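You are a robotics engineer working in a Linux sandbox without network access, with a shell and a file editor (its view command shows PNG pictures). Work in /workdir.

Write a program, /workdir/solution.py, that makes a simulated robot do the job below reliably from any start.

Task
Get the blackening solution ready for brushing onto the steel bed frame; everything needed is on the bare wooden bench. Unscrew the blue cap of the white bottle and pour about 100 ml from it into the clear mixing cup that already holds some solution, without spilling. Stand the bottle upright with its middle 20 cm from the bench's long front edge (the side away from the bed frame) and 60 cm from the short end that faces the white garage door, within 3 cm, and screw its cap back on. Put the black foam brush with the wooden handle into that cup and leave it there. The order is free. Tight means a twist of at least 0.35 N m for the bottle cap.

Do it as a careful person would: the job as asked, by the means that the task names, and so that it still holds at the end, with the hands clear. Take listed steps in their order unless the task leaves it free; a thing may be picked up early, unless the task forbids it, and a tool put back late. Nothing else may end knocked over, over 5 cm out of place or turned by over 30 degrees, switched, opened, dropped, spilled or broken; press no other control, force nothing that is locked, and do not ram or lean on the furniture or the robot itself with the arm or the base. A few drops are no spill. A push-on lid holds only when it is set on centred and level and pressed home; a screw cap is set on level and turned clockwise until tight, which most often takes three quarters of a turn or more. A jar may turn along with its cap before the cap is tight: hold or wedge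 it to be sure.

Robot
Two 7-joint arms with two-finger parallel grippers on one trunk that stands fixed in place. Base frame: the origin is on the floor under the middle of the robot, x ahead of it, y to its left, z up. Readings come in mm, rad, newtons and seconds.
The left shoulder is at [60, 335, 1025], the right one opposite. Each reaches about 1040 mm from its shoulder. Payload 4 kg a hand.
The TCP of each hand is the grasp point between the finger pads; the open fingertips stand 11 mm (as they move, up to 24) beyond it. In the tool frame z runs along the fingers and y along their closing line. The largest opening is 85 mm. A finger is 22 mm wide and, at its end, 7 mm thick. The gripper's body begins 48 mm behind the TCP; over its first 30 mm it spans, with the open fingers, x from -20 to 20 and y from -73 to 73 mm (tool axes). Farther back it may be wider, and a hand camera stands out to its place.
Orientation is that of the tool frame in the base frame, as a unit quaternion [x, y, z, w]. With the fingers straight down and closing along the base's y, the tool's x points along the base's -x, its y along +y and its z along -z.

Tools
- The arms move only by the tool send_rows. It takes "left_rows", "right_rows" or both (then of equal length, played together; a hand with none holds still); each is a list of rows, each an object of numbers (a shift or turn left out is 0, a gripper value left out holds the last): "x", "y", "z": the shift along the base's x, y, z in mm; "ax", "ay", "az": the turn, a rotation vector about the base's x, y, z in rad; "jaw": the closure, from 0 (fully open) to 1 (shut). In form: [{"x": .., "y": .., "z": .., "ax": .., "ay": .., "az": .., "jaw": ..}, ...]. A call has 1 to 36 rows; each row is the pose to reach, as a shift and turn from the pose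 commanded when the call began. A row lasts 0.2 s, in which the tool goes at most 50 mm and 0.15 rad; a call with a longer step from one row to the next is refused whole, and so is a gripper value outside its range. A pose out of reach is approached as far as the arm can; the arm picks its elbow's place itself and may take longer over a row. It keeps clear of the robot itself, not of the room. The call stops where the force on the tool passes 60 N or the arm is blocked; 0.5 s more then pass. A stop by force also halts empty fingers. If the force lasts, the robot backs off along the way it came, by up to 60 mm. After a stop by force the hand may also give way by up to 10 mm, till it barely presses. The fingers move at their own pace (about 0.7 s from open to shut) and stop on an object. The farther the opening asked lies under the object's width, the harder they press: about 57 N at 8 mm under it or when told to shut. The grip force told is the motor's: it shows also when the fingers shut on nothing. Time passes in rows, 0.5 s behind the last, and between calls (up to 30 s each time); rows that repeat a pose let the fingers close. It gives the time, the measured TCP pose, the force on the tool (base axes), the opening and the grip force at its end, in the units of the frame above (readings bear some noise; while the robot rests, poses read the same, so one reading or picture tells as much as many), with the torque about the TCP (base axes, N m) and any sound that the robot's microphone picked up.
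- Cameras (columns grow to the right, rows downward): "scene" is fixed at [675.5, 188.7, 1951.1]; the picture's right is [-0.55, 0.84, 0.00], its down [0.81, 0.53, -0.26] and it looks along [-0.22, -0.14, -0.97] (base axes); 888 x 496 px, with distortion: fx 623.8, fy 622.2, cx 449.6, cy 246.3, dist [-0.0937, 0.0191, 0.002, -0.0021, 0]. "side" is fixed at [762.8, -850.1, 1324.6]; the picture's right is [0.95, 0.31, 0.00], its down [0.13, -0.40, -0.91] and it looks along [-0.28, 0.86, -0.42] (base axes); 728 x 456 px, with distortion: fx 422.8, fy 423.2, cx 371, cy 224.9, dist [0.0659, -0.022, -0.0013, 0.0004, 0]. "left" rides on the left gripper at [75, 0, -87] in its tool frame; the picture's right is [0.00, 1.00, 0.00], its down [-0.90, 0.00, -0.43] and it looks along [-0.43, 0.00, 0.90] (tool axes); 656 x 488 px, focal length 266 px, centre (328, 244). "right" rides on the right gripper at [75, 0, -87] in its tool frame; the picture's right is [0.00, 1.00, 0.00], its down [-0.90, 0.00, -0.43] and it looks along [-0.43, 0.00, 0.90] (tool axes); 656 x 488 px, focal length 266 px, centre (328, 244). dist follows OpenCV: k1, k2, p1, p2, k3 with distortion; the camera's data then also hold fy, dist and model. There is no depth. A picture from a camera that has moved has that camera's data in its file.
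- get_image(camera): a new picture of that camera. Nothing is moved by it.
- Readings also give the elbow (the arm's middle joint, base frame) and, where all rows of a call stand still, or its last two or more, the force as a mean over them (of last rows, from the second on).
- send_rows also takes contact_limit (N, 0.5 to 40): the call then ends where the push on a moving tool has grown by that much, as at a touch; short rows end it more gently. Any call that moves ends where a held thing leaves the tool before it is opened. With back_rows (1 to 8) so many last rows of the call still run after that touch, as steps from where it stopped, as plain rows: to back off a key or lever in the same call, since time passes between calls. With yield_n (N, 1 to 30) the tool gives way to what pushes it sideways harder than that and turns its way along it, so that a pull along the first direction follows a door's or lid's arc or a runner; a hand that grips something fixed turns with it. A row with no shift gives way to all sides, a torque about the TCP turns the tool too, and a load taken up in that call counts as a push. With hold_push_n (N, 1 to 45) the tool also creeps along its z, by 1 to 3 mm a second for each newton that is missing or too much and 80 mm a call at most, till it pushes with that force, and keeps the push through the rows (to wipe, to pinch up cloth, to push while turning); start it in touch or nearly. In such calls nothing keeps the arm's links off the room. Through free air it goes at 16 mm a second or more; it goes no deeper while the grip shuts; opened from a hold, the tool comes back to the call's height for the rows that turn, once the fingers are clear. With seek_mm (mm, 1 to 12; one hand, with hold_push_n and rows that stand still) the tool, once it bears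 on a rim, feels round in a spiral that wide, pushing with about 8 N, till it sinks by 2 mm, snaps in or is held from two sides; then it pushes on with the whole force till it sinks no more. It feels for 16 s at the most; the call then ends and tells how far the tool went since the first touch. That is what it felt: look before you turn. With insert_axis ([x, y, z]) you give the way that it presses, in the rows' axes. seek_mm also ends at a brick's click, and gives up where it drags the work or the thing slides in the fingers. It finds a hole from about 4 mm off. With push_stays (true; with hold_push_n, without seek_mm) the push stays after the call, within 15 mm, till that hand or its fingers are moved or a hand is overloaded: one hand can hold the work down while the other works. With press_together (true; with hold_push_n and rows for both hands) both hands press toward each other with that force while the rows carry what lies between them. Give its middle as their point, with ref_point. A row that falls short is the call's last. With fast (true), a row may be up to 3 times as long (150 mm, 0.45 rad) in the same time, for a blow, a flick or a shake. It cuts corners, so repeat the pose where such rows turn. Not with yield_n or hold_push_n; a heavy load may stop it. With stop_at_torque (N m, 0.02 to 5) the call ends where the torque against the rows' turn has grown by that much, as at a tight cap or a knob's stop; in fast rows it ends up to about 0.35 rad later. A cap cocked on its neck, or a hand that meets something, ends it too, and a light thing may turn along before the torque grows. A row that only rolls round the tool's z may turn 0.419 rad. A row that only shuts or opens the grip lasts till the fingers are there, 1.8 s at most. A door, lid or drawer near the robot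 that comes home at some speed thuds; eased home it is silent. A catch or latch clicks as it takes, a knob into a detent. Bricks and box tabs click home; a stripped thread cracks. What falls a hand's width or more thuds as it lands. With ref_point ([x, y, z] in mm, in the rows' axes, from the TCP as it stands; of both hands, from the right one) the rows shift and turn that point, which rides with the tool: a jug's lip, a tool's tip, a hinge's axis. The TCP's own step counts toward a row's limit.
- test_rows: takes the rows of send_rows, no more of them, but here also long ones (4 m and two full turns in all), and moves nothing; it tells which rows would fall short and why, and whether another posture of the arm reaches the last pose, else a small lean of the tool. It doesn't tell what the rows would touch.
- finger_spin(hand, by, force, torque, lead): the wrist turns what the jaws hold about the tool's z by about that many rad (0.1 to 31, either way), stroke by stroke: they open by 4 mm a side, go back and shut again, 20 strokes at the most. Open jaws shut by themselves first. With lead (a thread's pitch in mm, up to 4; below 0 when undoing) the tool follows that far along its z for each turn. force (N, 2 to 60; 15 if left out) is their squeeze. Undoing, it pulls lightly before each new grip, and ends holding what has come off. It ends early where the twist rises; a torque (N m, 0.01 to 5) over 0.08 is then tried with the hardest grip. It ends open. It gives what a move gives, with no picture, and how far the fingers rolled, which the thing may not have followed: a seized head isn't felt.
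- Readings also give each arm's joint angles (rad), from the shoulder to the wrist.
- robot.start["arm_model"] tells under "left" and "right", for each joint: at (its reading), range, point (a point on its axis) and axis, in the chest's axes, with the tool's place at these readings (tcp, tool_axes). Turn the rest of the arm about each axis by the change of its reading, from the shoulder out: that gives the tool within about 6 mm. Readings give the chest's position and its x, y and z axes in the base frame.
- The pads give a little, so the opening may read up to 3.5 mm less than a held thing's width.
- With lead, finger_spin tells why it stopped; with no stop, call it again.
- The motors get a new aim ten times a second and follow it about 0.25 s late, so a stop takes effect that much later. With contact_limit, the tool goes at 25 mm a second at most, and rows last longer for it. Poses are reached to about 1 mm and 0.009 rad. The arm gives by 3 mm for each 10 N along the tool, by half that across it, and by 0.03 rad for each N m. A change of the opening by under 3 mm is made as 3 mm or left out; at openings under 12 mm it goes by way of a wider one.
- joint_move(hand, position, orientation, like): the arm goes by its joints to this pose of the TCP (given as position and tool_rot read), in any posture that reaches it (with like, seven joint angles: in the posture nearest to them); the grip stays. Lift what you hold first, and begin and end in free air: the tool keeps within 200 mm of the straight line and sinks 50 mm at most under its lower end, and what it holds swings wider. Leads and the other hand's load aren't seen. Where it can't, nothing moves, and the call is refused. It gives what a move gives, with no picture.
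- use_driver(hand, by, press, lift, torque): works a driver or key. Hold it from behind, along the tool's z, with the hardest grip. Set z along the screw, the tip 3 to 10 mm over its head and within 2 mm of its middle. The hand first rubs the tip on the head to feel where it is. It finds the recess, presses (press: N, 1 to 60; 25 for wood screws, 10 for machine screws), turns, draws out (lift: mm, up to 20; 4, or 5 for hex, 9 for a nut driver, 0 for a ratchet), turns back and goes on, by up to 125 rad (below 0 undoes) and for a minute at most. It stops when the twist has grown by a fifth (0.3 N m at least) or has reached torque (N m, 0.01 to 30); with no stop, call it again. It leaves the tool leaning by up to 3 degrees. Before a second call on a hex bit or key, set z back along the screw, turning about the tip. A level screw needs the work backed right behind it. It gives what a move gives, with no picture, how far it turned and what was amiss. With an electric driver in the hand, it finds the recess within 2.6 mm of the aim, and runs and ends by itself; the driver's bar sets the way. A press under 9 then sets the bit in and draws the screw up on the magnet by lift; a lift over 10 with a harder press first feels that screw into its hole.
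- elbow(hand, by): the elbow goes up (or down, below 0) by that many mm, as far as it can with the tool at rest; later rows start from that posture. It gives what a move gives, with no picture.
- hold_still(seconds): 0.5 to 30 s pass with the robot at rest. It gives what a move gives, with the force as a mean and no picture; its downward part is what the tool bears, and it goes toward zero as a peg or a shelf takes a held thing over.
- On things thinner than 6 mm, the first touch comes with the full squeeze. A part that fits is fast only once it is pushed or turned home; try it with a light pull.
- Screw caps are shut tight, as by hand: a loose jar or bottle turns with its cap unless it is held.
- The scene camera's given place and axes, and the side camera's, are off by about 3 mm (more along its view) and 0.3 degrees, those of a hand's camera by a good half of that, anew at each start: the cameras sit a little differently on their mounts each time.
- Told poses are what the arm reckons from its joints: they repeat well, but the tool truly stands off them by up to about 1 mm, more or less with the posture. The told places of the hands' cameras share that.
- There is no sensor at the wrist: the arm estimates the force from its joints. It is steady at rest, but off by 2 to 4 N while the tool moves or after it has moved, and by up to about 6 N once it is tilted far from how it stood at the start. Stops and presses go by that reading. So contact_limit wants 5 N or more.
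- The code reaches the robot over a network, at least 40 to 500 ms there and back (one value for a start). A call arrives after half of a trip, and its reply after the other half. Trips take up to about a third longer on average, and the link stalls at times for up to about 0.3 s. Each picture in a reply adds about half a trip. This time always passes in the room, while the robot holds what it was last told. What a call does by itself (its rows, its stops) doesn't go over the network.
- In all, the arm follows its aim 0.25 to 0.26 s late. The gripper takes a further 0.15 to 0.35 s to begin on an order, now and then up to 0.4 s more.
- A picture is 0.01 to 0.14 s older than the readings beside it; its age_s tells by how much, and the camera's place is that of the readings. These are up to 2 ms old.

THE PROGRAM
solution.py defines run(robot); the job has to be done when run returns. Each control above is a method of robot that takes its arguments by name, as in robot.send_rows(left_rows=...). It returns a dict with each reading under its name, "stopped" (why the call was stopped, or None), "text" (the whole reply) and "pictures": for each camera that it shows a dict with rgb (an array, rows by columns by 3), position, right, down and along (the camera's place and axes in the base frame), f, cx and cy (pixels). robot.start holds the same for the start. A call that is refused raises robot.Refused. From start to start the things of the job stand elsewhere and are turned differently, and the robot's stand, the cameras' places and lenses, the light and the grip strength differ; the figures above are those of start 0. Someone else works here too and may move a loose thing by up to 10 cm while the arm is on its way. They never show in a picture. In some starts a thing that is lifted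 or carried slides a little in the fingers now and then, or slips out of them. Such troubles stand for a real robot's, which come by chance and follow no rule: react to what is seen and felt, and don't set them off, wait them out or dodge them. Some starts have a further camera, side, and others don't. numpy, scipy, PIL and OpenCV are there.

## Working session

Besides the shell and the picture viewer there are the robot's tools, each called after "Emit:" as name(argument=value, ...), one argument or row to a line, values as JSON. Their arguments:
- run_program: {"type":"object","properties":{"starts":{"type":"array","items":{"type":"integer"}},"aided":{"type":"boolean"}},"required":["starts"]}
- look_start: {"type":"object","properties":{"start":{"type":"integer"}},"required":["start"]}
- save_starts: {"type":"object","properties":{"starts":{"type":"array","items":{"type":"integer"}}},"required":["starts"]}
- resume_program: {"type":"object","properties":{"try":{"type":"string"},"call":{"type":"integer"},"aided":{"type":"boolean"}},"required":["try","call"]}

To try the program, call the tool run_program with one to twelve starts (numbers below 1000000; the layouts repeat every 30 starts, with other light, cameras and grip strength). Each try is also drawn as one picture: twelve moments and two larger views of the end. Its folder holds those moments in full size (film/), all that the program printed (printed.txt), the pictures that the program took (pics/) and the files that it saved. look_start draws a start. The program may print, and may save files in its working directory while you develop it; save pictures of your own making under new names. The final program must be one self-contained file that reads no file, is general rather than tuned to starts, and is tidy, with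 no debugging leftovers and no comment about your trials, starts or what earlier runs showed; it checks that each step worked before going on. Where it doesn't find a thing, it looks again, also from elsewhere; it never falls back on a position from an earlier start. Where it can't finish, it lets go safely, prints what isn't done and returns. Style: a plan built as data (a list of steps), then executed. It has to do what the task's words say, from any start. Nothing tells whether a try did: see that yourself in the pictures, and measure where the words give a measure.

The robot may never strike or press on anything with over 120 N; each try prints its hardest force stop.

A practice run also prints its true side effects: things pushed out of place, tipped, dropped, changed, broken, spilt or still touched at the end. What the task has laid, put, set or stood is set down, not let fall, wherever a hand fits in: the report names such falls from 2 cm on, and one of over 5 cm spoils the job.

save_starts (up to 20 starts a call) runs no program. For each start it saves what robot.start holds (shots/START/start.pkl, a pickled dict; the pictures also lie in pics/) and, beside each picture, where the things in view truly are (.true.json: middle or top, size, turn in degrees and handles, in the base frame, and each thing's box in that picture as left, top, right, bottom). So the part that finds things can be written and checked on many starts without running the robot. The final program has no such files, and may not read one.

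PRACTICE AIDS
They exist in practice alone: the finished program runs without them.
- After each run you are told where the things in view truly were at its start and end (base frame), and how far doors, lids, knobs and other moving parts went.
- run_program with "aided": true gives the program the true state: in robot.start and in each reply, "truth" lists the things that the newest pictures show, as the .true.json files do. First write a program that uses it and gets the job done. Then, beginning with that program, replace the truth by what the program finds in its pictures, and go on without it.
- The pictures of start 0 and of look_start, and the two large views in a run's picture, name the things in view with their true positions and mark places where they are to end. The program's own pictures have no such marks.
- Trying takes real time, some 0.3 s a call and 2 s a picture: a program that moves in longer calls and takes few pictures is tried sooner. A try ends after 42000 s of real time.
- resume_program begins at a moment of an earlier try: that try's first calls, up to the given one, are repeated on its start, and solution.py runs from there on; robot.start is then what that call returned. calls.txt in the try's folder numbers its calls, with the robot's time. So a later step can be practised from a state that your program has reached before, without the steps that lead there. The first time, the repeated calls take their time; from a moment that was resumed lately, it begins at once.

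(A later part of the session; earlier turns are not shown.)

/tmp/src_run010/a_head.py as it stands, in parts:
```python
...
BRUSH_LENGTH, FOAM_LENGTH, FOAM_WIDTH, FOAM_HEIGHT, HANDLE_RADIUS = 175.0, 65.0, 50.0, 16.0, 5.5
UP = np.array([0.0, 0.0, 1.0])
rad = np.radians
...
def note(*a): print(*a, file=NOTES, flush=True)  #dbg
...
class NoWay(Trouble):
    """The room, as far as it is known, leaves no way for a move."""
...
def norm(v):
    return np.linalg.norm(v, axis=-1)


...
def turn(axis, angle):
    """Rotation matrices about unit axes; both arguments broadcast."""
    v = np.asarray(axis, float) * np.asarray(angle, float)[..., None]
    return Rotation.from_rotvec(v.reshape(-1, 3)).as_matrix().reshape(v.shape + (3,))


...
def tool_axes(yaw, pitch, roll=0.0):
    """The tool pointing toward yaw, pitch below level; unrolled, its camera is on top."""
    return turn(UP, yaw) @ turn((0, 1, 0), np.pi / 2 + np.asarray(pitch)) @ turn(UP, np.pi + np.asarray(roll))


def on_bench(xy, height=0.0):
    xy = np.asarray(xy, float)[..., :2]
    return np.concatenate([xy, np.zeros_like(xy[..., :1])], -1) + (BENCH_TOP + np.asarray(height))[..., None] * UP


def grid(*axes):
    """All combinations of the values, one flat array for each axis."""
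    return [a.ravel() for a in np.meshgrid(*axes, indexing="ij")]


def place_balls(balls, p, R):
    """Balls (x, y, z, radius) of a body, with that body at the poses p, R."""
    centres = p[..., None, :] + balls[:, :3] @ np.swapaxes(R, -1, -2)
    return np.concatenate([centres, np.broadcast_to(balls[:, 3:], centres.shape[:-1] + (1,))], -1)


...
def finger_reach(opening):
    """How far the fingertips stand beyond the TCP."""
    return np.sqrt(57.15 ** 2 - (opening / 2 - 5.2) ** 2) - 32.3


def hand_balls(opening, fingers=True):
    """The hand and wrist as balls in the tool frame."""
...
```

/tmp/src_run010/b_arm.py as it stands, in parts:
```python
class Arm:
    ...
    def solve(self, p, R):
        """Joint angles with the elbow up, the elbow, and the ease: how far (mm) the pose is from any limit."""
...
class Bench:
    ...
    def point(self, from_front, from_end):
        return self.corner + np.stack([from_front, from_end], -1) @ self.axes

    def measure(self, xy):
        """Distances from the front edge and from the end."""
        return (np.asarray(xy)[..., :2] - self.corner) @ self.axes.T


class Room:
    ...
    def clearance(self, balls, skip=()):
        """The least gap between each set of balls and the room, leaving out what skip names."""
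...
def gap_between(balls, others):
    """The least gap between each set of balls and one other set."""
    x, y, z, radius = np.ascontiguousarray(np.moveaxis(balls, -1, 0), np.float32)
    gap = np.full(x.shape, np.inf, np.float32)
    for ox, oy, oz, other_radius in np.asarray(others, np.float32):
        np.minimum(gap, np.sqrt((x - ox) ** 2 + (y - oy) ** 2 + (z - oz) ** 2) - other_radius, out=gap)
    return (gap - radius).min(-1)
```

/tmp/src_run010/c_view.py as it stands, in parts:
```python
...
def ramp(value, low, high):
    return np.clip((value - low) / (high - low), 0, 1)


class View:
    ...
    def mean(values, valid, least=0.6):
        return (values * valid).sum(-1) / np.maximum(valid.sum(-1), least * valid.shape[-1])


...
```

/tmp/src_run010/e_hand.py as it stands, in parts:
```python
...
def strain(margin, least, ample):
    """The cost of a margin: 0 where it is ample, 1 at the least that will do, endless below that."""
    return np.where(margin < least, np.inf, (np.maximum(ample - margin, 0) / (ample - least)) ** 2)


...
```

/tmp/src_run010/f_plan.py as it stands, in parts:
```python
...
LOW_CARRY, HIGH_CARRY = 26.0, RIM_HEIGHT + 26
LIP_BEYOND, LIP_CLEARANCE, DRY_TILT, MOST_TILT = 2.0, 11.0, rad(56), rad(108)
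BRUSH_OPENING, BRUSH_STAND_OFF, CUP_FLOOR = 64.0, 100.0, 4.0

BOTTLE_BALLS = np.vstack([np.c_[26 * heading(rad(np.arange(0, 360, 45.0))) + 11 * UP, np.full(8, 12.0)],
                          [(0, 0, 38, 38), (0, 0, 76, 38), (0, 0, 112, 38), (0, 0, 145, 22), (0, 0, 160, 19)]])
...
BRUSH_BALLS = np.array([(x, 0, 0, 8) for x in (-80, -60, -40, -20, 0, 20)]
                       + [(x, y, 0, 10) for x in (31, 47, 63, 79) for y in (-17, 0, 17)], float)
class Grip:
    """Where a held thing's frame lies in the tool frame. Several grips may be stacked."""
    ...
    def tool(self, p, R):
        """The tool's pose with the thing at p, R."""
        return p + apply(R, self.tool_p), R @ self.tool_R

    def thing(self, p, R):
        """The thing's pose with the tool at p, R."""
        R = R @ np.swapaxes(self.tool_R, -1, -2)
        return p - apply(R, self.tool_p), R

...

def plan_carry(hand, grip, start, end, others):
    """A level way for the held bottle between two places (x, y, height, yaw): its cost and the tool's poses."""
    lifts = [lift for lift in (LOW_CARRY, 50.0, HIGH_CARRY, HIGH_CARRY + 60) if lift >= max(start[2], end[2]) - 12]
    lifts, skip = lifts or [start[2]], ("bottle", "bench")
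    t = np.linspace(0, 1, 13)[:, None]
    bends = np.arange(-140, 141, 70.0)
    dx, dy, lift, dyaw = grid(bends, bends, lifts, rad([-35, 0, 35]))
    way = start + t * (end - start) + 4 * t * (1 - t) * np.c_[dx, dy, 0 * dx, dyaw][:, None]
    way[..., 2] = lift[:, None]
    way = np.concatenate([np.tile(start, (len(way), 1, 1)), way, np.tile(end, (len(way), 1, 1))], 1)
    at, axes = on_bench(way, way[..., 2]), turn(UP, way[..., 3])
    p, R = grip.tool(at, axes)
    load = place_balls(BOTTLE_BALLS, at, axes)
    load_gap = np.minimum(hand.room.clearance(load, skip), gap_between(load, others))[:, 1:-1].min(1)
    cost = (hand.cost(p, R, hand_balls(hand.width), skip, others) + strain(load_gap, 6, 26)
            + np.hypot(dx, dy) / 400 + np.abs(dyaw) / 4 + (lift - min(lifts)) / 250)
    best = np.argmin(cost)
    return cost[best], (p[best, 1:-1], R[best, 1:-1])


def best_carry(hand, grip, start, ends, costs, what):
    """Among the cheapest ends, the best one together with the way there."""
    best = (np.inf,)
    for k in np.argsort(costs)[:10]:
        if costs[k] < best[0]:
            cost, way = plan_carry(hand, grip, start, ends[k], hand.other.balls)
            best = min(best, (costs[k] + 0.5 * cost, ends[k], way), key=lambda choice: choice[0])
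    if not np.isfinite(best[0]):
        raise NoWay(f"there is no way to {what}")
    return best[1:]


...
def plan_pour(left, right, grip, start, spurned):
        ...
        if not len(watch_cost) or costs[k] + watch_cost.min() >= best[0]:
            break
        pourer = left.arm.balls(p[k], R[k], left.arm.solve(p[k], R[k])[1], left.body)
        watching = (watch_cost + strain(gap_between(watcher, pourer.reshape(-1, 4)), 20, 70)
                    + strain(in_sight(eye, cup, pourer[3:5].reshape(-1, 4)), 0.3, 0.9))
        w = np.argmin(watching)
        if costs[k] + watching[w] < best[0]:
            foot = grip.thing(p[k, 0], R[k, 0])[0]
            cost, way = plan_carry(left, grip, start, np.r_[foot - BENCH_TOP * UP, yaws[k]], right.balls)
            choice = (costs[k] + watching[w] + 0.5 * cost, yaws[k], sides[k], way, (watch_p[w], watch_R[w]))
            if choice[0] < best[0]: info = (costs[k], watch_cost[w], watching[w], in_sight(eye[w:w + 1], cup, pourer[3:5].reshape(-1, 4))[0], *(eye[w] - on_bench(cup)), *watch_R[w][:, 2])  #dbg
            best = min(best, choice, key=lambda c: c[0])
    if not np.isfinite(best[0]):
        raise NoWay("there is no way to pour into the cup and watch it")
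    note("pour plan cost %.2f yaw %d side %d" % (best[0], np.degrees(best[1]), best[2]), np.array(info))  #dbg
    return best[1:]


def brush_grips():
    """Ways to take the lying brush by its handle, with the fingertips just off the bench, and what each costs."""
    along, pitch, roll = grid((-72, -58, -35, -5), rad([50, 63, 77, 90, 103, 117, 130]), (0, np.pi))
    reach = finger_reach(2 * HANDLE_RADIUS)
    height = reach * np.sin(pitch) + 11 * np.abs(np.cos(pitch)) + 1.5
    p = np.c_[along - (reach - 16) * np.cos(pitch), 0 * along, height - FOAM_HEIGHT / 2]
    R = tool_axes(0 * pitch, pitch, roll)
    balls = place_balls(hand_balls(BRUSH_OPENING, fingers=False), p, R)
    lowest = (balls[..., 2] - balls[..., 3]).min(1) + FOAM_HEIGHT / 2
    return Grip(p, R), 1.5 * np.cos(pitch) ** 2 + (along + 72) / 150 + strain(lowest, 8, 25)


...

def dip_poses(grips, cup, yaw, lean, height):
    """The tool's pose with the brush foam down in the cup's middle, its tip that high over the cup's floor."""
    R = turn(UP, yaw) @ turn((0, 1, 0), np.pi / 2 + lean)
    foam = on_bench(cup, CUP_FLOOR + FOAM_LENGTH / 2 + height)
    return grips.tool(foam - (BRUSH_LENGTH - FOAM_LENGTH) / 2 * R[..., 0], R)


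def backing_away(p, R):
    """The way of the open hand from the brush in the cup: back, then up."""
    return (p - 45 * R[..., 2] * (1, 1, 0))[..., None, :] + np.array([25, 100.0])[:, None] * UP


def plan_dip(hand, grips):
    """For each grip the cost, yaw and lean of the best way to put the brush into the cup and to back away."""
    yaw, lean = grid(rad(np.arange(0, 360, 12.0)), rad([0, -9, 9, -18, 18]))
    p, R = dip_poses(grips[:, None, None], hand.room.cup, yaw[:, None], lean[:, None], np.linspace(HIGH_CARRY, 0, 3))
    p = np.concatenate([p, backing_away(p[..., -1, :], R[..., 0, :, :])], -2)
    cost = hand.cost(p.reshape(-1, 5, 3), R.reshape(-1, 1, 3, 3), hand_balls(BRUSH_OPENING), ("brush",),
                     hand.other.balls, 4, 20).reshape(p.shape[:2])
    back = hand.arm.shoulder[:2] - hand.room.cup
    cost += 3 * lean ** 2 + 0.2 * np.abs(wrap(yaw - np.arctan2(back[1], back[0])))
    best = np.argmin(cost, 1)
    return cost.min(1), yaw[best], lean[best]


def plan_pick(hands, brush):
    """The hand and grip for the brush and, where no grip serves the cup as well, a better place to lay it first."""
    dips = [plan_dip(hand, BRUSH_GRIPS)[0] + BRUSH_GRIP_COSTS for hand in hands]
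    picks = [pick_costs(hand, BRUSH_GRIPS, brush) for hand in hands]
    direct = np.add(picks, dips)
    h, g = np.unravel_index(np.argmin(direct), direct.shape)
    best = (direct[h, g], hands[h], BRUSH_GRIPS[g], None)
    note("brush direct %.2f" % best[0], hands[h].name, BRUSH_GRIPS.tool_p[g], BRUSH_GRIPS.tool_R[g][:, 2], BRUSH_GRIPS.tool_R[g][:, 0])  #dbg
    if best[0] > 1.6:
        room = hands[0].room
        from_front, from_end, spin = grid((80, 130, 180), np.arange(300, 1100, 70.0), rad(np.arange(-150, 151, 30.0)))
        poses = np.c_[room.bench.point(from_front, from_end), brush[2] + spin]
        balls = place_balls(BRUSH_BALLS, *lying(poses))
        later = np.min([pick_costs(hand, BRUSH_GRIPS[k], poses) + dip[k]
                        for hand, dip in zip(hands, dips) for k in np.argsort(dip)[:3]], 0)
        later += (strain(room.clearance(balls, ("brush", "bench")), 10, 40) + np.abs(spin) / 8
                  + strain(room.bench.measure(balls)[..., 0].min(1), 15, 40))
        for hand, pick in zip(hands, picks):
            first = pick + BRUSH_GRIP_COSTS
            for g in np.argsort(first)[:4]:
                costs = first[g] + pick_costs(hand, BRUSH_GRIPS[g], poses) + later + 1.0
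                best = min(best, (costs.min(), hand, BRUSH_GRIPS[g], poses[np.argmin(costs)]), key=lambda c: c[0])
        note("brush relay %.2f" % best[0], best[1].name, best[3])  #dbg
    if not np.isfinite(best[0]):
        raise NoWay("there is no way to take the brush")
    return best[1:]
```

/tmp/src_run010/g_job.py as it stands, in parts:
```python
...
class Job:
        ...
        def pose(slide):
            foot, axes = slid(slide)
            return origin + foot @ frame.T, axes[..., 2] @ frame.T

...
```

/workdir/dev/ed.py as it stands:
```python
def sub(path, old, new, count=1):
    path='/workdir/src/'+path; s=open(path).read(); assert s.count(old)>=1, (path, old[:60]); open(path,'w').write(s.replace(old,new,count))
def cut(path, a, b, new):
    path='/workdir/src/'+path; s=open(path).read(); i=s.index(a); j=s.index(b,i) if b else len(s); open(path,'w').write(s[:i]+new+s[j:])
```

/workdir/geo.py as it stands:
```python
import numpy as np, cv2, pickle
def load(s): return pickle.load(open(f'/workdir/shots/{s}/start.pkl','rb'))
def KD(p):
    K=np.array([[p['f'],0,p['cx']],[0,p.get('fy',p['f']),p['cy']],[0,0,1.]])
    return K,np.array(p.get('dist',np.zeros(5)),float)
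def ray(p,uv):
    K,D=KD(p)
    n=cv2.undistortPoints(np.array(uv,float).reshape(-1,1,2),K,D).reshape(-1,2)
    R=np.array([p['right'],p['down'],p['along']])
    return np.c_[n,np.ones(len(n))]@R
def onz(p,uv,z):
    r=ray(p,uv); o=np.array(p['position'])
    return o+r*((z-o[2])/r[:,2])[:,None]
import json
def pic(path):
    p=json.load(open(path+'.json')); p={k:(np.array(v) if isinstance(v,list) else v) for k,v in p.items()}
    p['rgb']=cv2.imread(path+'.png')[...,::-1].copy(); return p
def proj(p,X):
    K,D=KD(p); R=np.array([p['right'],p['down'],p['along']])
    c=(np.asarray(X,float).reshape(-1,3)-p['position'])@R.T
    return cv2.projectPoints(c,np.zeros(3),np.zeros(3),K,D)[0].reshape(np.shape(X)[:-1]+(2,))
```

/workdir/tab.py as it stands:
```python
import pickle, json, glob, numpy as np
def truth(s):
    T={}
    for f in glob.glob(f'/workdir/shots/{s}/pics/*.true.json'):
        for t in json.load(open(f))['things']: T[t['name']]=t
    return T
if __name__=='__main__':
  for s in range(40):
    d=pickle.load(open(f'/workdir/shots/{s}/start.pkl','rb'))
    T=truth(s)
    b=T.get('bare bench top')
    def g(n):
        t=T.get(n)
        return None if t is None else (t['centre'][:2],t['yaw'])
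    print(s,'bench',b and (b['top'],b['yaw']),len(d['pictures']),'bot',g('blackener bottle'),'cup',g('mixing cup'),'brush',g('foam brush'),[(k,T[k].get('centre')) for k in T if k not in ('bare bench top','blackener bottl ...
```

View /workdir/pics/z.png

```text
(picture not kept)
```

```bash
cd /workdir && cat dev/c1.py | head -30; cat dev/lib.py; cat dev/ed.py; cat dev/p1.py
```

```text
from lib import *
import os
def toolpose(p):
    A=np.array([p['right'],p['down'],p['along']]); R=A.T@CAMERA_AXES; R=Rotation.from_matrix(R).as_matrix()
    return np.array(p['position'])-R@CAMERA_AT,R
def handview(f,width):
    P=pic(f); p,R=toolpose(P); return View(P,[p+b@R.T for b in hand_blocks(width)]),p,R
if __name__=='__main__':
    out=[]
    for f in sorted(glob.glob('/workdir/runs/00[789]*/pics/*_right.json')):
        f=f[:-5]; P=json.load(open(f+'.json')); p,R=toolpose(P)
        if R[2,2]>-0.99: continue
        im=cv2.imread(f+'.png').astype(float)
        # fingers at width 33?
        a=im[300:306,322:334].mean((0,1)); fl=im[285:300,280:286].mean(); fr=im[285:300,370:376].mean()
        if a[0]>a[2]*1.08 and fl<130 and fr<130: out.append(f)
    json.dump(out,open('/workdir/dev/inhand.json','w')); print(len(out)); print(' '.join(x.split('runs/')[1].replace('/pics','').replace('_right','') for x in out))
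import sys, glob, json, pickle, time; sys.path.insert(0,'/workdir')
_src=''.join(open(f).read() for f in sorted(glob.glob('/workdir/src/*.py')))
open('/tmp/all.py','w').write(_src)
exec(compile(_src,'/tmp/all.py','exec'))
from geo import load, pic
from tab import truth
np.set_printoptions(precision=2,suppress=True,linewidth=170)
def sub(path, old, new, count=1):
    path='/workdir/src/'+path; s=open(path).read(); assert s.count(old)>=1, (path, old[:60]); open(path,'w').write(s.replace(old,new,count))
def cut(path, a, b, new):
    path='/workdir/src/'+path; s=open(path).read(); i=s.index(a); j=s.index(b,i) if b else len(s); open(path,'w').write(s[:i]+new+s[j:])
# offline planner test on saved starts
from lib import *
class Fake:
    class Refused(Exception): pass
    def __init__(s,d): s.start=d
    def get_image(s,camera): return {'pictures':s.start['pictures']}
def put(hand,p,R,width=None):
    q,e,_=hand.arm.solve(p,R); r=hand.link.readings
    r[hand.name+'_position']=p; r[hand.name+'_tool_rot']=Rotation.from_matrix(R).as_quat(); r[hand.name+'_joint angles']=q; r[hand.name+'_elbow']=e
    if width is not None: r[hand.name+'_grip_width']=width
def trav(hand,p,R):
    c=hand.plan_travel(p,R); dq=np.abs(np.diff(np.vstack([hand.read('joint angles'),c[3]]),axis=0)).max(1).sum(); put(hand,p,R); return '%.1f(%d,%d,%.1f%s)'%(*c[:3],dq,'v'*(len(c[3])-1))
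def park(h):
    rest=h.arm.shoulder + (305, np.sign(h.arm.shoulder[1]) * 215, 130)
    return trav(h,rest,h.upright(rest))
import lib; lib.note=lambda *a:None
def setup(s):
    d=load(s); job=Job(Fake(d)); job.link.readings=dict(d); job.survey(); return job
def hold(job): job.grip=SIDE_GRIP; job.left.load=SIDE_GRIP.load(BOTTLE_BALLS); job.room.bottle=None
def chain(job,out):
    L,Rr=job.hands; room=job.room
    try:
        out+=[park(Rr)]; yaws,costs=side_costs(L,room.bottle); k=cheapest(costs+np.abs(yaws-rad(-35))/8,'take'); yaw=yaws[k]
        out+=['take %.0f %.1f'%(np.degrees(yaw),costs[k]),trav(L,*side_approach(room.bottle,yaw,STAND_OFF))]
        put(L,*side_approach(room.bottle,yaw,0.),68.5); hold(job); place=job.bottle_place()
        c=work_costs(L,Rr,place[None])[0]; out+=['here %.1f'%c]
        if c>=0.9:
            place,(p,R)=plan_work_spot(L,Rr,job.grip,place); put(L,*side_approach(place[:2],place[3],0.)); out+=['->%d,%d,%d %.1f lift %d'%(*place[:2],np.degrees(place[3]),work_costs(L,Rr,place[None])[0],p[0,2]-883)]
        over=on_bench(place,CAP_TOP+CAP_LOOK); Rr.link.readings['right_grip_width']=52; out+=[trav(Rr,over,Rr.upright(over,0.54))]; Rr.load=CAP_BALLS; put(Rr,over,Rr.upright(over,0),33)
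        xy=plan_cap_spot(Rr); out+=['cap %d,%d'%tuple(xy),trav(Rr,on_bench(xy,75),Rr.upright(on_bench(xy,75)))]; Rr.load=NO_BALLS; room.cap=xy; put(Rr,on_bench(xy,107),Rr.R,52)
        out+=[park(Rr)]
        lib.note=lambda *a:out.append(' '.join(map(str,a[:1])))
        yaw,side,way,watch=plan_pour(L,Rr,job.grip,job.bottle_place(),[]); lib.note=lambda *a:None
        put(L,way[0][-1],way[1][-1]); eye=watch[0]+watch[1]@CAMERA_AT
        out+=['eye %d %d'%(norm(eye[:2]-room.cup),eye[2]-800),trav(Rr,*watch),park(Rr)]
        place,(p,R)=plan_work_spot(L,Rr,job.grip,job.bottle_place()); put(L,*side_approach(place[:2],place[3],0.)); out+=['\n      ->%d,%d,%d %.1f'%(*place[:2],np.degrees(place[3]),work_costs(L,Rr,place[None])[0])]
        over=on_bench(xy,CAP_HEIGHT+2+CAP_LOOK); out+=[trav(Rr,over,Rr.upright(over,0.54))]; put(Rr,over,Rr.upright(over,-2.6),33); Rr.load=CAP_BALLS; room.cap=None
        over=on_bench(place,CAP_TOP+CAP_LOOK); out+=[trav(Rr,over,Rr.upright(over,WRIST_END))]; Rr.load=NO_BALLS; out+=[park(Rr)]
        goal=room.bench.point(200.,600.); yaws,costs=side_costs(L,goal); ends=np.c_[np.tile(goal,(len(yaws),1)),0*yaws,yaws]
        e,(p,R)=best_carry(L,job.grip,place,ends,costs+np.abs(yaws-place[3])/8,'goal'); out+=['goal gap %d yaw %d lift %d'%(standing_gap(room,goal),np.degrees(e[3]),p[0,2]-883)]
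        job.grip=None; L.load=NO_BALLS; room.bottle=goal; put(L,*side_approach(goal,e[3],STAND_OFF),85); out+=[park(L)]
        lib.note=lambda *a:out.append(' '.join(map(str,a[:2])))
        for _ in range(2):
            hand,grip,stop=plan_pick(job.hands,room.brush)
            if stop is None: break
            p,R=grip.tool(*lying(room.brush)); put(hand,p+40*UP,R,11); hand.load=grip.load(BRUSH_BALLS); room.brush=None
            p,R=grip.tool(*lying(stop)); out+=['relay',trav(hand,p+50*UP,R)]; hand.load=NO_BALLS; room.brush=stop; put(hand,p-100*R[:,2],R,64); out+=[park(hand)]
        lib.note=lambda *a:None
        p,R=grip.tool(*lying(room.brush)); out+=[trav(hand,p-100*R[:,2],R)]; put(hand,p+40*UP,R,11); hand.load=grip.load(BRUSH_BALLS); room.brush=None
        c,yaw,lean=(v[0] for v in plan_dip(hand,grip[None])); out+=['dip %.1f %d %d'%(c,np.degrees(yaw),np.degrees(lean)),trav(hand,*dip_poses(grip,room.cup,yaw,lean,HIGH_CARRY))]
        hand.load=NO_BALLS; room.dipped=True; p,R=dip_poses(grip,room.cup,yaw,lean,0); put(hand,backing_away(p,R)[-1],R,64); out+=[park(hand)]
    except Trouble as e: out+=['TROUBLE',str(e)]
    return out
if __name__=='__main__':
  for s in map(int,sys.argv[1:]):
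    t=time.time(); job=setup(s); room=job.room; out=['%2d'%s]; T=truth(s)
    out+=['err b%.0f c%.0f br%.0f'%tuple(norm(np.array(T[n]['centre'][:2])-getattr(room,k)[:2]) for n,k in (('blackener bottle','bottle'),('mixing cup','cup'),('foam brush','brush')))]
    print(*chain(job,out),'t%.0f'%(time.time()-t),flush=True)
```

```bash
cd /workdir
python - <<'E'
import sys; sys.path.insert(0,'dev')
from ed import *
sub('f_plan.py','BRUSH_OPENING, BRUSH_STAND_OFF, CUP_FLOOR = 64.0, 100.0, 4.0','BRUSH_OPENING, BRUSH_STAND_OFF, BRUSH_CARRY, CUP_FLOOR = 64.0, 100.0, 40.0, 4.0')
cut('f_plan.py','def plan_carry(','def best_carry(','''def plan_level_way(hand, grip, balls, start, end, lifts, skip):
    """A way between two places (x, y, height, yaw) for a held thing with these balls: its cost and the tool's poses."""
    t, bends, others = np.linspace(0, 1, 13)[:, None], np.arange(-140, 141, 70.0), hand.other.balls
    dx, dy, lift, dyaw = grid(bends, bends, lifts, rad([-35, 0, 35]))
    way = start + t * (end - start) + 4 * t * (1 - t) * np.c_[dx, dy, 0 * dx, dyaw][:, None]
    way[..., 2] = lift[:, None]
    way = np.concatenate([np.tile(start, (len(way), 1, 1)), way, np.tile(end, (len(way), 1, 1))], 1)
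    at, axes = on_bench(way, way[..., 2]), turn(UP, way[..., 3])
    p, R = grip.tool(at, axes)
    load = place_balls(balls, at, axes)
    load_gap = np.minimum(hand.room.clearance(load, skip), gap_between(load, others))[:, 1:-1].min(1)
    cost = (hand.cost(p, R, hand_balls(hand.width), skip, others) + strain(load_gap, 6, 26)
            + np.hypot(dx, dy) / 400 + np.abs(dyaw) / 4 + (lift - min(lifts)) / 250
            + 2 * ramp(hand.room.bench.measure(way)[..., 0], 70, 0).mean(1))
    best = np.argmin(cost)
    return cost[best], (p[best, 1:-1], R[best, 1:-1])


def plan_carry(hand, grip, start, end):
    """The cost of carrying the bottle between two places, and the way."""
    lifts = [lift for lift in (LOW_CARRY, 50.0, HIGH_CARRY, HIGH_CARRY + 60) if lift >= max(start[2], end[2]) - 12]
    return plan_level_way(hand, grip, BOTTLE_BALLS, start, end, lifts or [start[2]], ("bottle", "bench"))


''')
sub('f_plan.py','plan_carry(hand, grip, start, ends[k], hand.other.balls)','plan_carry(hand, grip, start, ends[k])')
sub('f_plan.py','yaws[k]], right.balls)','yaws[k]])')
cut('f_plan.py','def brush_grips():','def dip_poses(','''def handle_grips(along, pitch, roll, depth, height):
    """Grips on the handle of the level brush, with the fingertips that far under its axis, and what each costs.

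    The axis is that high over the bench.
    """
    reach = finger_reach(2 * HANDLE_RADIUS)
    rise = reach * np.sin(pitch) + 11 * np.abs(np.cos(pitch)) - depth
    p = np.c_[along - np.clip(rise / np.sin(pitch), 0, reach - 16) * np.cos(pitch), 0 * along, rise]
    R = tool_axes(0 * pitch, pitch, roll)
    balls = place_balls(hand_balls(BRUSH_OPENING, fingers=False), p, R)
    return Grip(p, R), np.cos(pitch) ** 2 + strain((balls[..., 2] - balls[..., 3]).min(1) + height, 8, 25)


def way_in(p, R):
    """The way of the open hand to the handle."""
    return p[..., None, :] - np.array([BRUSH_STAND_OFF, 60, 25, 0])[:, None] * R[..., None, :, 2]


def sharing_costs(givers, takers):
    """What it costs to have one hand with each of the first grips, and one with each of the second, on the handle."""
    hands = [place_balls(hand_balls(BRUSH_OPENING), way_in(grips.tool_p, grips.tool_R), grips.tool_R[:, None])
             for grips in (givers, takers)]
    return np.transpose([strain(gap_between(hands[0], taker.reshape(-1, 4)).min(1), 10, 25) for taker in hands[1]])


# The lying brush can only be had by the fingertips; the other hand takes it over deep between its pads.
TIP_GRIPS, TIP_COSTS = handle_grips(*grid((0, -62), rad([50, 63, 77, 90, 103, 117, 130]), (0, np.pi)), 6.5, FOAM_HEIGHT / 2)
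DEEP_GRIPS, DEEP_COSTS = handle_grips(*grid((-62,), rad([45, 55, 65, 77]), (np.pi,)), 25.0, BRUSH_CARRY)
SHARING_COSTS = sharing_costs(TIP_GRIPS, DEEP_GRIPS)


def level(poses, height=FOAM_HEIGHT / 2):
    """The frames of the level brush at (x, y, direction of the foam); it lies on the bench unless it is higher."""
    return on_bench(poses, height), turn(UP, poses[..., 2])


def reach_costs(hand, grips, poses, height):
    """The cost of getting to the handle of the level brush, for each grip and pose."""
    p, R = grips[:, None].tool(*level(poses, height))
    path = np.concatenate([way_in(p, R), p[..., None, :] + BRUSH_CARRY * UP], -2)
    cost = hand.cost(path.reshape(-1, 5, 3), R.reshape(-1, 1, 3, 3), hand_balls(BRUSH_OPENING), ("brush", "bench"),
                     least=0, ample=25)
    return cost.reshape(p.shape[:-1])


''')
cut('f_plan.py','def plan_pick(',None,'''def plan_pick(hands, brush):
    """The hand and grip for the lying brush, its way to a new pose, that pose, and the other hand's grip there.

    Where the first grip leaves no room for a second, there is none: the brush has to be laid down and taken anew.
    """
    room = hands[0].room
    from_front, from_end, spin = grid((80, 120, 160, 200), np.arange(250, 1000, 55.0), rad(np.arange(-280, 281, 20.0)))
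    poses = np.c_[room.bench.point(from_front, from_end), brush[2] + spin]
    balls = place_balls(BRUSH_BALLS, *level(poses))
    costs = (strain(room.clearance(balls, ("brush", "bench")), 15, 60) + strain(room.bench.measure(balls)[..., 0].min(1), 30, 90)
             + np.abs(spin) / 8 + norm(poses[:, :2] - brush[:2]) / 600)
    poses, costs = poses[np.isfinite(costs)], costs[np.isfinite(costs)]
    gives = np.array([reach_costs(hand, TIP_GRIPS, poses, FOAM_HEIGHT / 2) + TIP_COSTS[:, None] for hand in hands])
    takes = np.array([reach_costs(hand.other, DEEP_GRIPS, poses, BRUSH_CARRY)
                      + (DEEP_COSTS + plan_dip(hand.other, DEEP_GRIPS)[0])[:, None] for hand in hands])
    takes = takes[:, None] + SHARING_COSTS[..., None]
    anew = np.broadcast_to((gives + takes.min(2)).min((0, 1)) + 2.0, gives.shape)
    picks = np.array([reach_costs(hand, TIP_GRIPS, brush[None], FOAM_HEIGHT / 2) for hand in hands])
    costs = (costs + picks + gives)[:, :, None] + np.concatenate([takes, anew[:, :, None]], 2)
    best = (np.inf,)
    for _ in range(40):
        h, g, d, k = index = np.unravel_index(np.argmin(costs), costs.shape)
        if costs[index] >= best[0]:
            break
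        hand, grip, deep = hands[h], TIP_GRIPS[g], DEEP_GRIPS[d] if d < len(DEEP_COSTS) else None
        cost, way = plan_level_way(hand, grip, BRUSH_BALLS, np.insert(brush, 2, BRUSH_CARRY),
                                   np.insert(poses[k], 2, BRUSH_CARRY), [BRUSH_CARRY], ("brush", "bench"))
        if deep is not None:
            p, R = way[0][-1], way[1][-1]
            giver = hand.arm.balls(p, R, hand.arm.solve(p, R)[1], hand_balls(BRUSH_OPENING))
            p, R = deep.tool(*level(poses[k], BRUSH_CARRY))
            cost += hand.other.cost(way_in(p, R)[None], R, hand_balls(BRUSH_OPENING), ("brush", "bench"), giver, 0, 20)[0]
        best = min(best, (costs[index] + 0.5 * cost, hand, grip, way, poses[k], deep), key=lambda choice: choice[0])
        costs[h, g, :, (norm(poses[:, :2] - poses[k, :2]) < 70) & (np.abs(poses[:, 2] - poses[k, 2]) < 0.5)] = np.inf
    if not np.isfinite(best[0]):
        raise NoWay("there is no way to take the brush")
    note("brush plan %.2f" % best[0], _, best[1].name, best[2].tool_p, best[2].tool_R[:, 0], best[4] - brush, None if best[5] is None else best[5].tool_R[:, 0])  #dbg
    return best[1:]
''')
E
cd dev && python - <<'E'
from lib import *
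print(np.c_[TIP_GRIPS.tool_p,TIP_GRIPS.tool_R[:,:,0],TIP_COSTS,SHARING_COSTS])
print(np.c_[DEEP_GRIPS.tool_p,DEEP_GRIPS.tool_R[:,:,0],DEEP_COSTS])
for k in range(4):
    o,A=DEEP_GRIPS[k].thing(np.zeros(3),np.eye(3)); d=A[:,0]; t=-o[0]/d[0]; print('axis crosses x=0 at z',(o+t*d)[2],'along',t)
E
```

```text
[[ -5.69   0.    19.61   0.77   0.     0.64   0.41    inf    inf    inf    inf]
 [ -5.69   0.    19.61  -0.77  -0.    -0.64   0.41    inf    inf    inf    inf]
 [ -4.02   0.    20.63   0.89   0.     0.45   0.21    inf    inf    inf    inf]
 [ -4.02   0.    20.63  -0.89  -0.    -0.45   0.21    inf    inf    inf    inf]
 [ -1.99   0.    20.19   0.97   0.     0.22   0.05    inf    inf    inf    inf]
 [ -1.99   0.    20.19  -0.97  -0.    -0.22   0.05    inf    inf    inf    inf]
 [ -0.     0.    18.35   1.     0.     0.     0.      inf    inf    inf    inf]
 [ -0.     0.    18.35  -1.    -0.    -0.     0.      inf    inf    inf    inf]
 [  1.99   0.    20.19   0.97   0.    -0.22   0.05   0.     0.23    inf    inf]
 [  1.99   0.    20.19  -0.97  -0.     0.22   0.05   0.77    inf    inf    inf]
 [  4.02   0.    20.63   0.89   0.    -0.45   0.21   0.     0.     0.      inf]
 [  4.02   0.    20.63  -0.89  -0.     0.45   0.21   0.     0.      inf    inf]
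 [  5.69   0.    19.61   0.77   0.    -0.64   0.41   0.     0.     0.     0.  ]
 [  5.69   0.    19.61  -0.77  -0.     0.64   0.41   0.     0.     0.     0.89]
 [-67.69   0.    19.61   0.77   0.     0.64   0.41    inf    inf    inf    inf]
 [-67.69   0.    19.61  -0.77  -0.    -0.64   0.41    inf    inf    inf    inf]
 [-66.02   0.    20.63   0.89   0.     0.45   0.21    inf    inf    inf    inf]
 [-66.02   0.    20.63  -0.89  -0.    -0.45   0.21    inf    inf    inf    inf]
 [-63.99   0.    20.19   0.97   0.     0.22   0.05    inf    inf    inf    inf]
 [-63.99   0.    20.19  -0.97  -0.    -0.22   0.05    inf    inf    inf    inf]
 [-62.     0.    18.35   1.     0.     0.     0.      inf    inf    inf    inf]
 [-62.     0.    18.35  -1.    -0.    -0.     0.      inf    inf    inf    inf]
 [-60.01   0.    20.19   0.97   0.    -0.22   0.05    inf    inf    inf    inf]
 [-60.01   0.    20.19  -0.97  -0.     0.22   0.05    inf    inf    inf    inf]
 [-57.98   0.    20.63   0.89   0.    -0.45   0.21    inf    inf    inf    inf]
 [-57.98   0.    20.63  -0.89  -0.     0.45   0.21    inf    inf    inf    inf]
 [-56.31   0.    19.61   0.77   0.    -0.64   0.41    inf    inf    inf    inf]
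 [-56.31   0.    19.61  -0.77  -0.     0.64   0.41    inf    inf    inf    inf]]
[[-62.35   0.     0.35  -0.71  -0.    -0.71   0.5 ]
 [-63.17   0.     1.66  -0.82  -0.    -0.57   0.33]
 [-63.01   0.     2.17  -0.91  -0.    -0.42   0.18]
 [-62.39   0.     1.69  -0.97  -0.    -0.22   0.05]]
axis crosses x=0 at z 0.49387353367341547 along -61.99999999999999
axis crosses x=0 at z 2.032130794271197 along -62.0
axis crosses x=0 at z 2.3941488586434865 along -62.0
axis crosses x=0 at z 1.731160000547197 along -62.0
```

```bash
cd /workdir && python - <<'E'
import sys; sys.path.insert(0,'dev')
from ed import *
cut('f_plan.py','def handle_grips(','def way_in(','''def tip_grips():
    """Ways to take the lying brush by its handle, with the fingertips just off the bench."""
    along, pitch, roll = grid((0, -62), rad([50, 63, 77, 90, 103, 117, 130]), (0, np.pi))
    reach = finger_reach(2 * HANDLE_RADIUS)
    height = reach * np.sin(pitch) + 11 * np.abs(np.cos(pitch)) + 1.5
    p = np.c_[along - (reach - 16) * np.cos(pitch), 0 * along, height - FOAM_HEIGHT / 2]
    return Grip(p, tool_axes(0 * pitch, pitch, roll))


def deep_grips():
    """Ways to hold the handle's end along the whole of the pads, with the brush before the hand's camera."""
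    along, pitch = grid((-62.0,), rad([22, 30, 38, 46]))
    return Grip(np.outer(along, (1, 0, 0)), tool_axes(0 * pitch, pitch))


''')
cut('f_plan.py','# The lying brush can only','def level(','''TIP_GRIPS, DEEP_GRIPS = tip_grips(), deep_grips()
TIP_COSTS = TIP_GRIPS.tool_R[:, 0, 2] ** 2
SHARING_COSTS = sharing_costs(TIP_GRIPS, DEEP_GRIPS)


''')
sub('f_plan.py','+ (DEEP_COSTS + plan_dip(hand.other, DEEP_GRIPS)[0])[:, None]','+ plan_dip(hand.other, DEEP_GRIPS)[0][:, None]')
sub('f_plan.py','d < len(DEEP_COSTS)','d < takes.shape[2]')
cut('f_plan.py','def backing_away(','def plan_dip(','''def backing_away(p, R):
    """The way of the open hand from the brush in the cup."""
    return p[..., None, :] - np.array([40, 90.0])[:, None] * R[..., None, :, 2]


''')
E
cd dev && python - <<'E'
from lib import *
print(np.c_[TIP_GRIPS.tool_p,TIP_GRIPS.tool_R[:,:,0],TIP_COSTS,SHARING_COSTS][:14])
for G,h in ((TIP_GRIPS,8),(DEEP_GRIPS,BRUSH_CARRY)):
    b=place_balls(hand_balls(64,fingers=False),G.tool_p,G.tool_R); print((b[...,2]-b[...,3]).min(1)+h)
E
```

```text
[[-5.69  0.   19.61  0.77  0.    0.64  0.41   inf   inf   inf   inf]
 [-5.69  0.   19.61 -0.77 -0.   -0.64  0.41   inf   inf   inf   inf]
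 [-4.02  0.   20.63  0.89  0.    0.45  0.21   inf   inf   inf   inf]
 [-4.02  0.   20.63 -0.89 -0.   -0.45  0.21   inf   inf   inf   inf]
 [-1.99  0.   20.19  0.97  0.    0.22  0.05   inf   inf   inf   inf]
 [-1.99  0.   20.19 -0.97 -0.   -0.22  0.05   inf   inf   inf   inf]
 [-0.    0.   18.35  1.    0.    0.    0.    0.    0.25   inf   inf]
 [-0.    0.   18.35 -1.   -0.   -0.    0.     inf   inf   inf   inf]
 [ 1.99  0.   20.19  0.97  0.   -0.22  0.05  0.    0.    0.     inf]
 [ 1.99  0.   20.19 -0.97 -0.    0.22  0.05  0.    0.47   inf   inf]
 [ 4.02  0.   20.63  0.89  0.   -0.45  0.21  0.    0.    0.    0.  ]
 [ 4.02  0.   20.63 -0.89 -0.    0.45  0.21  0.    0.    0.    0.71]
 [ 5.69  0.   19.61  0.77  0.   -0.64  0.41  0.    0.    0.    0.  ]
 [ 5.69  0.   19.61 -0.77 -0.    0.64  0.41  0.    0.    0.    0.  ]]
[35.58 31.55 41.34 41.34 44.04 44.04 43.17 43.17 44.04 44.04 41.34 41.34 31.55 35.58 35.58 31.55 41.34 41.34 44.04 44.04 43.17 43.17 44.04 44.04 41.34 41.34 31.55 35.58]
[11.18 26.66 41.93 46.21]
```

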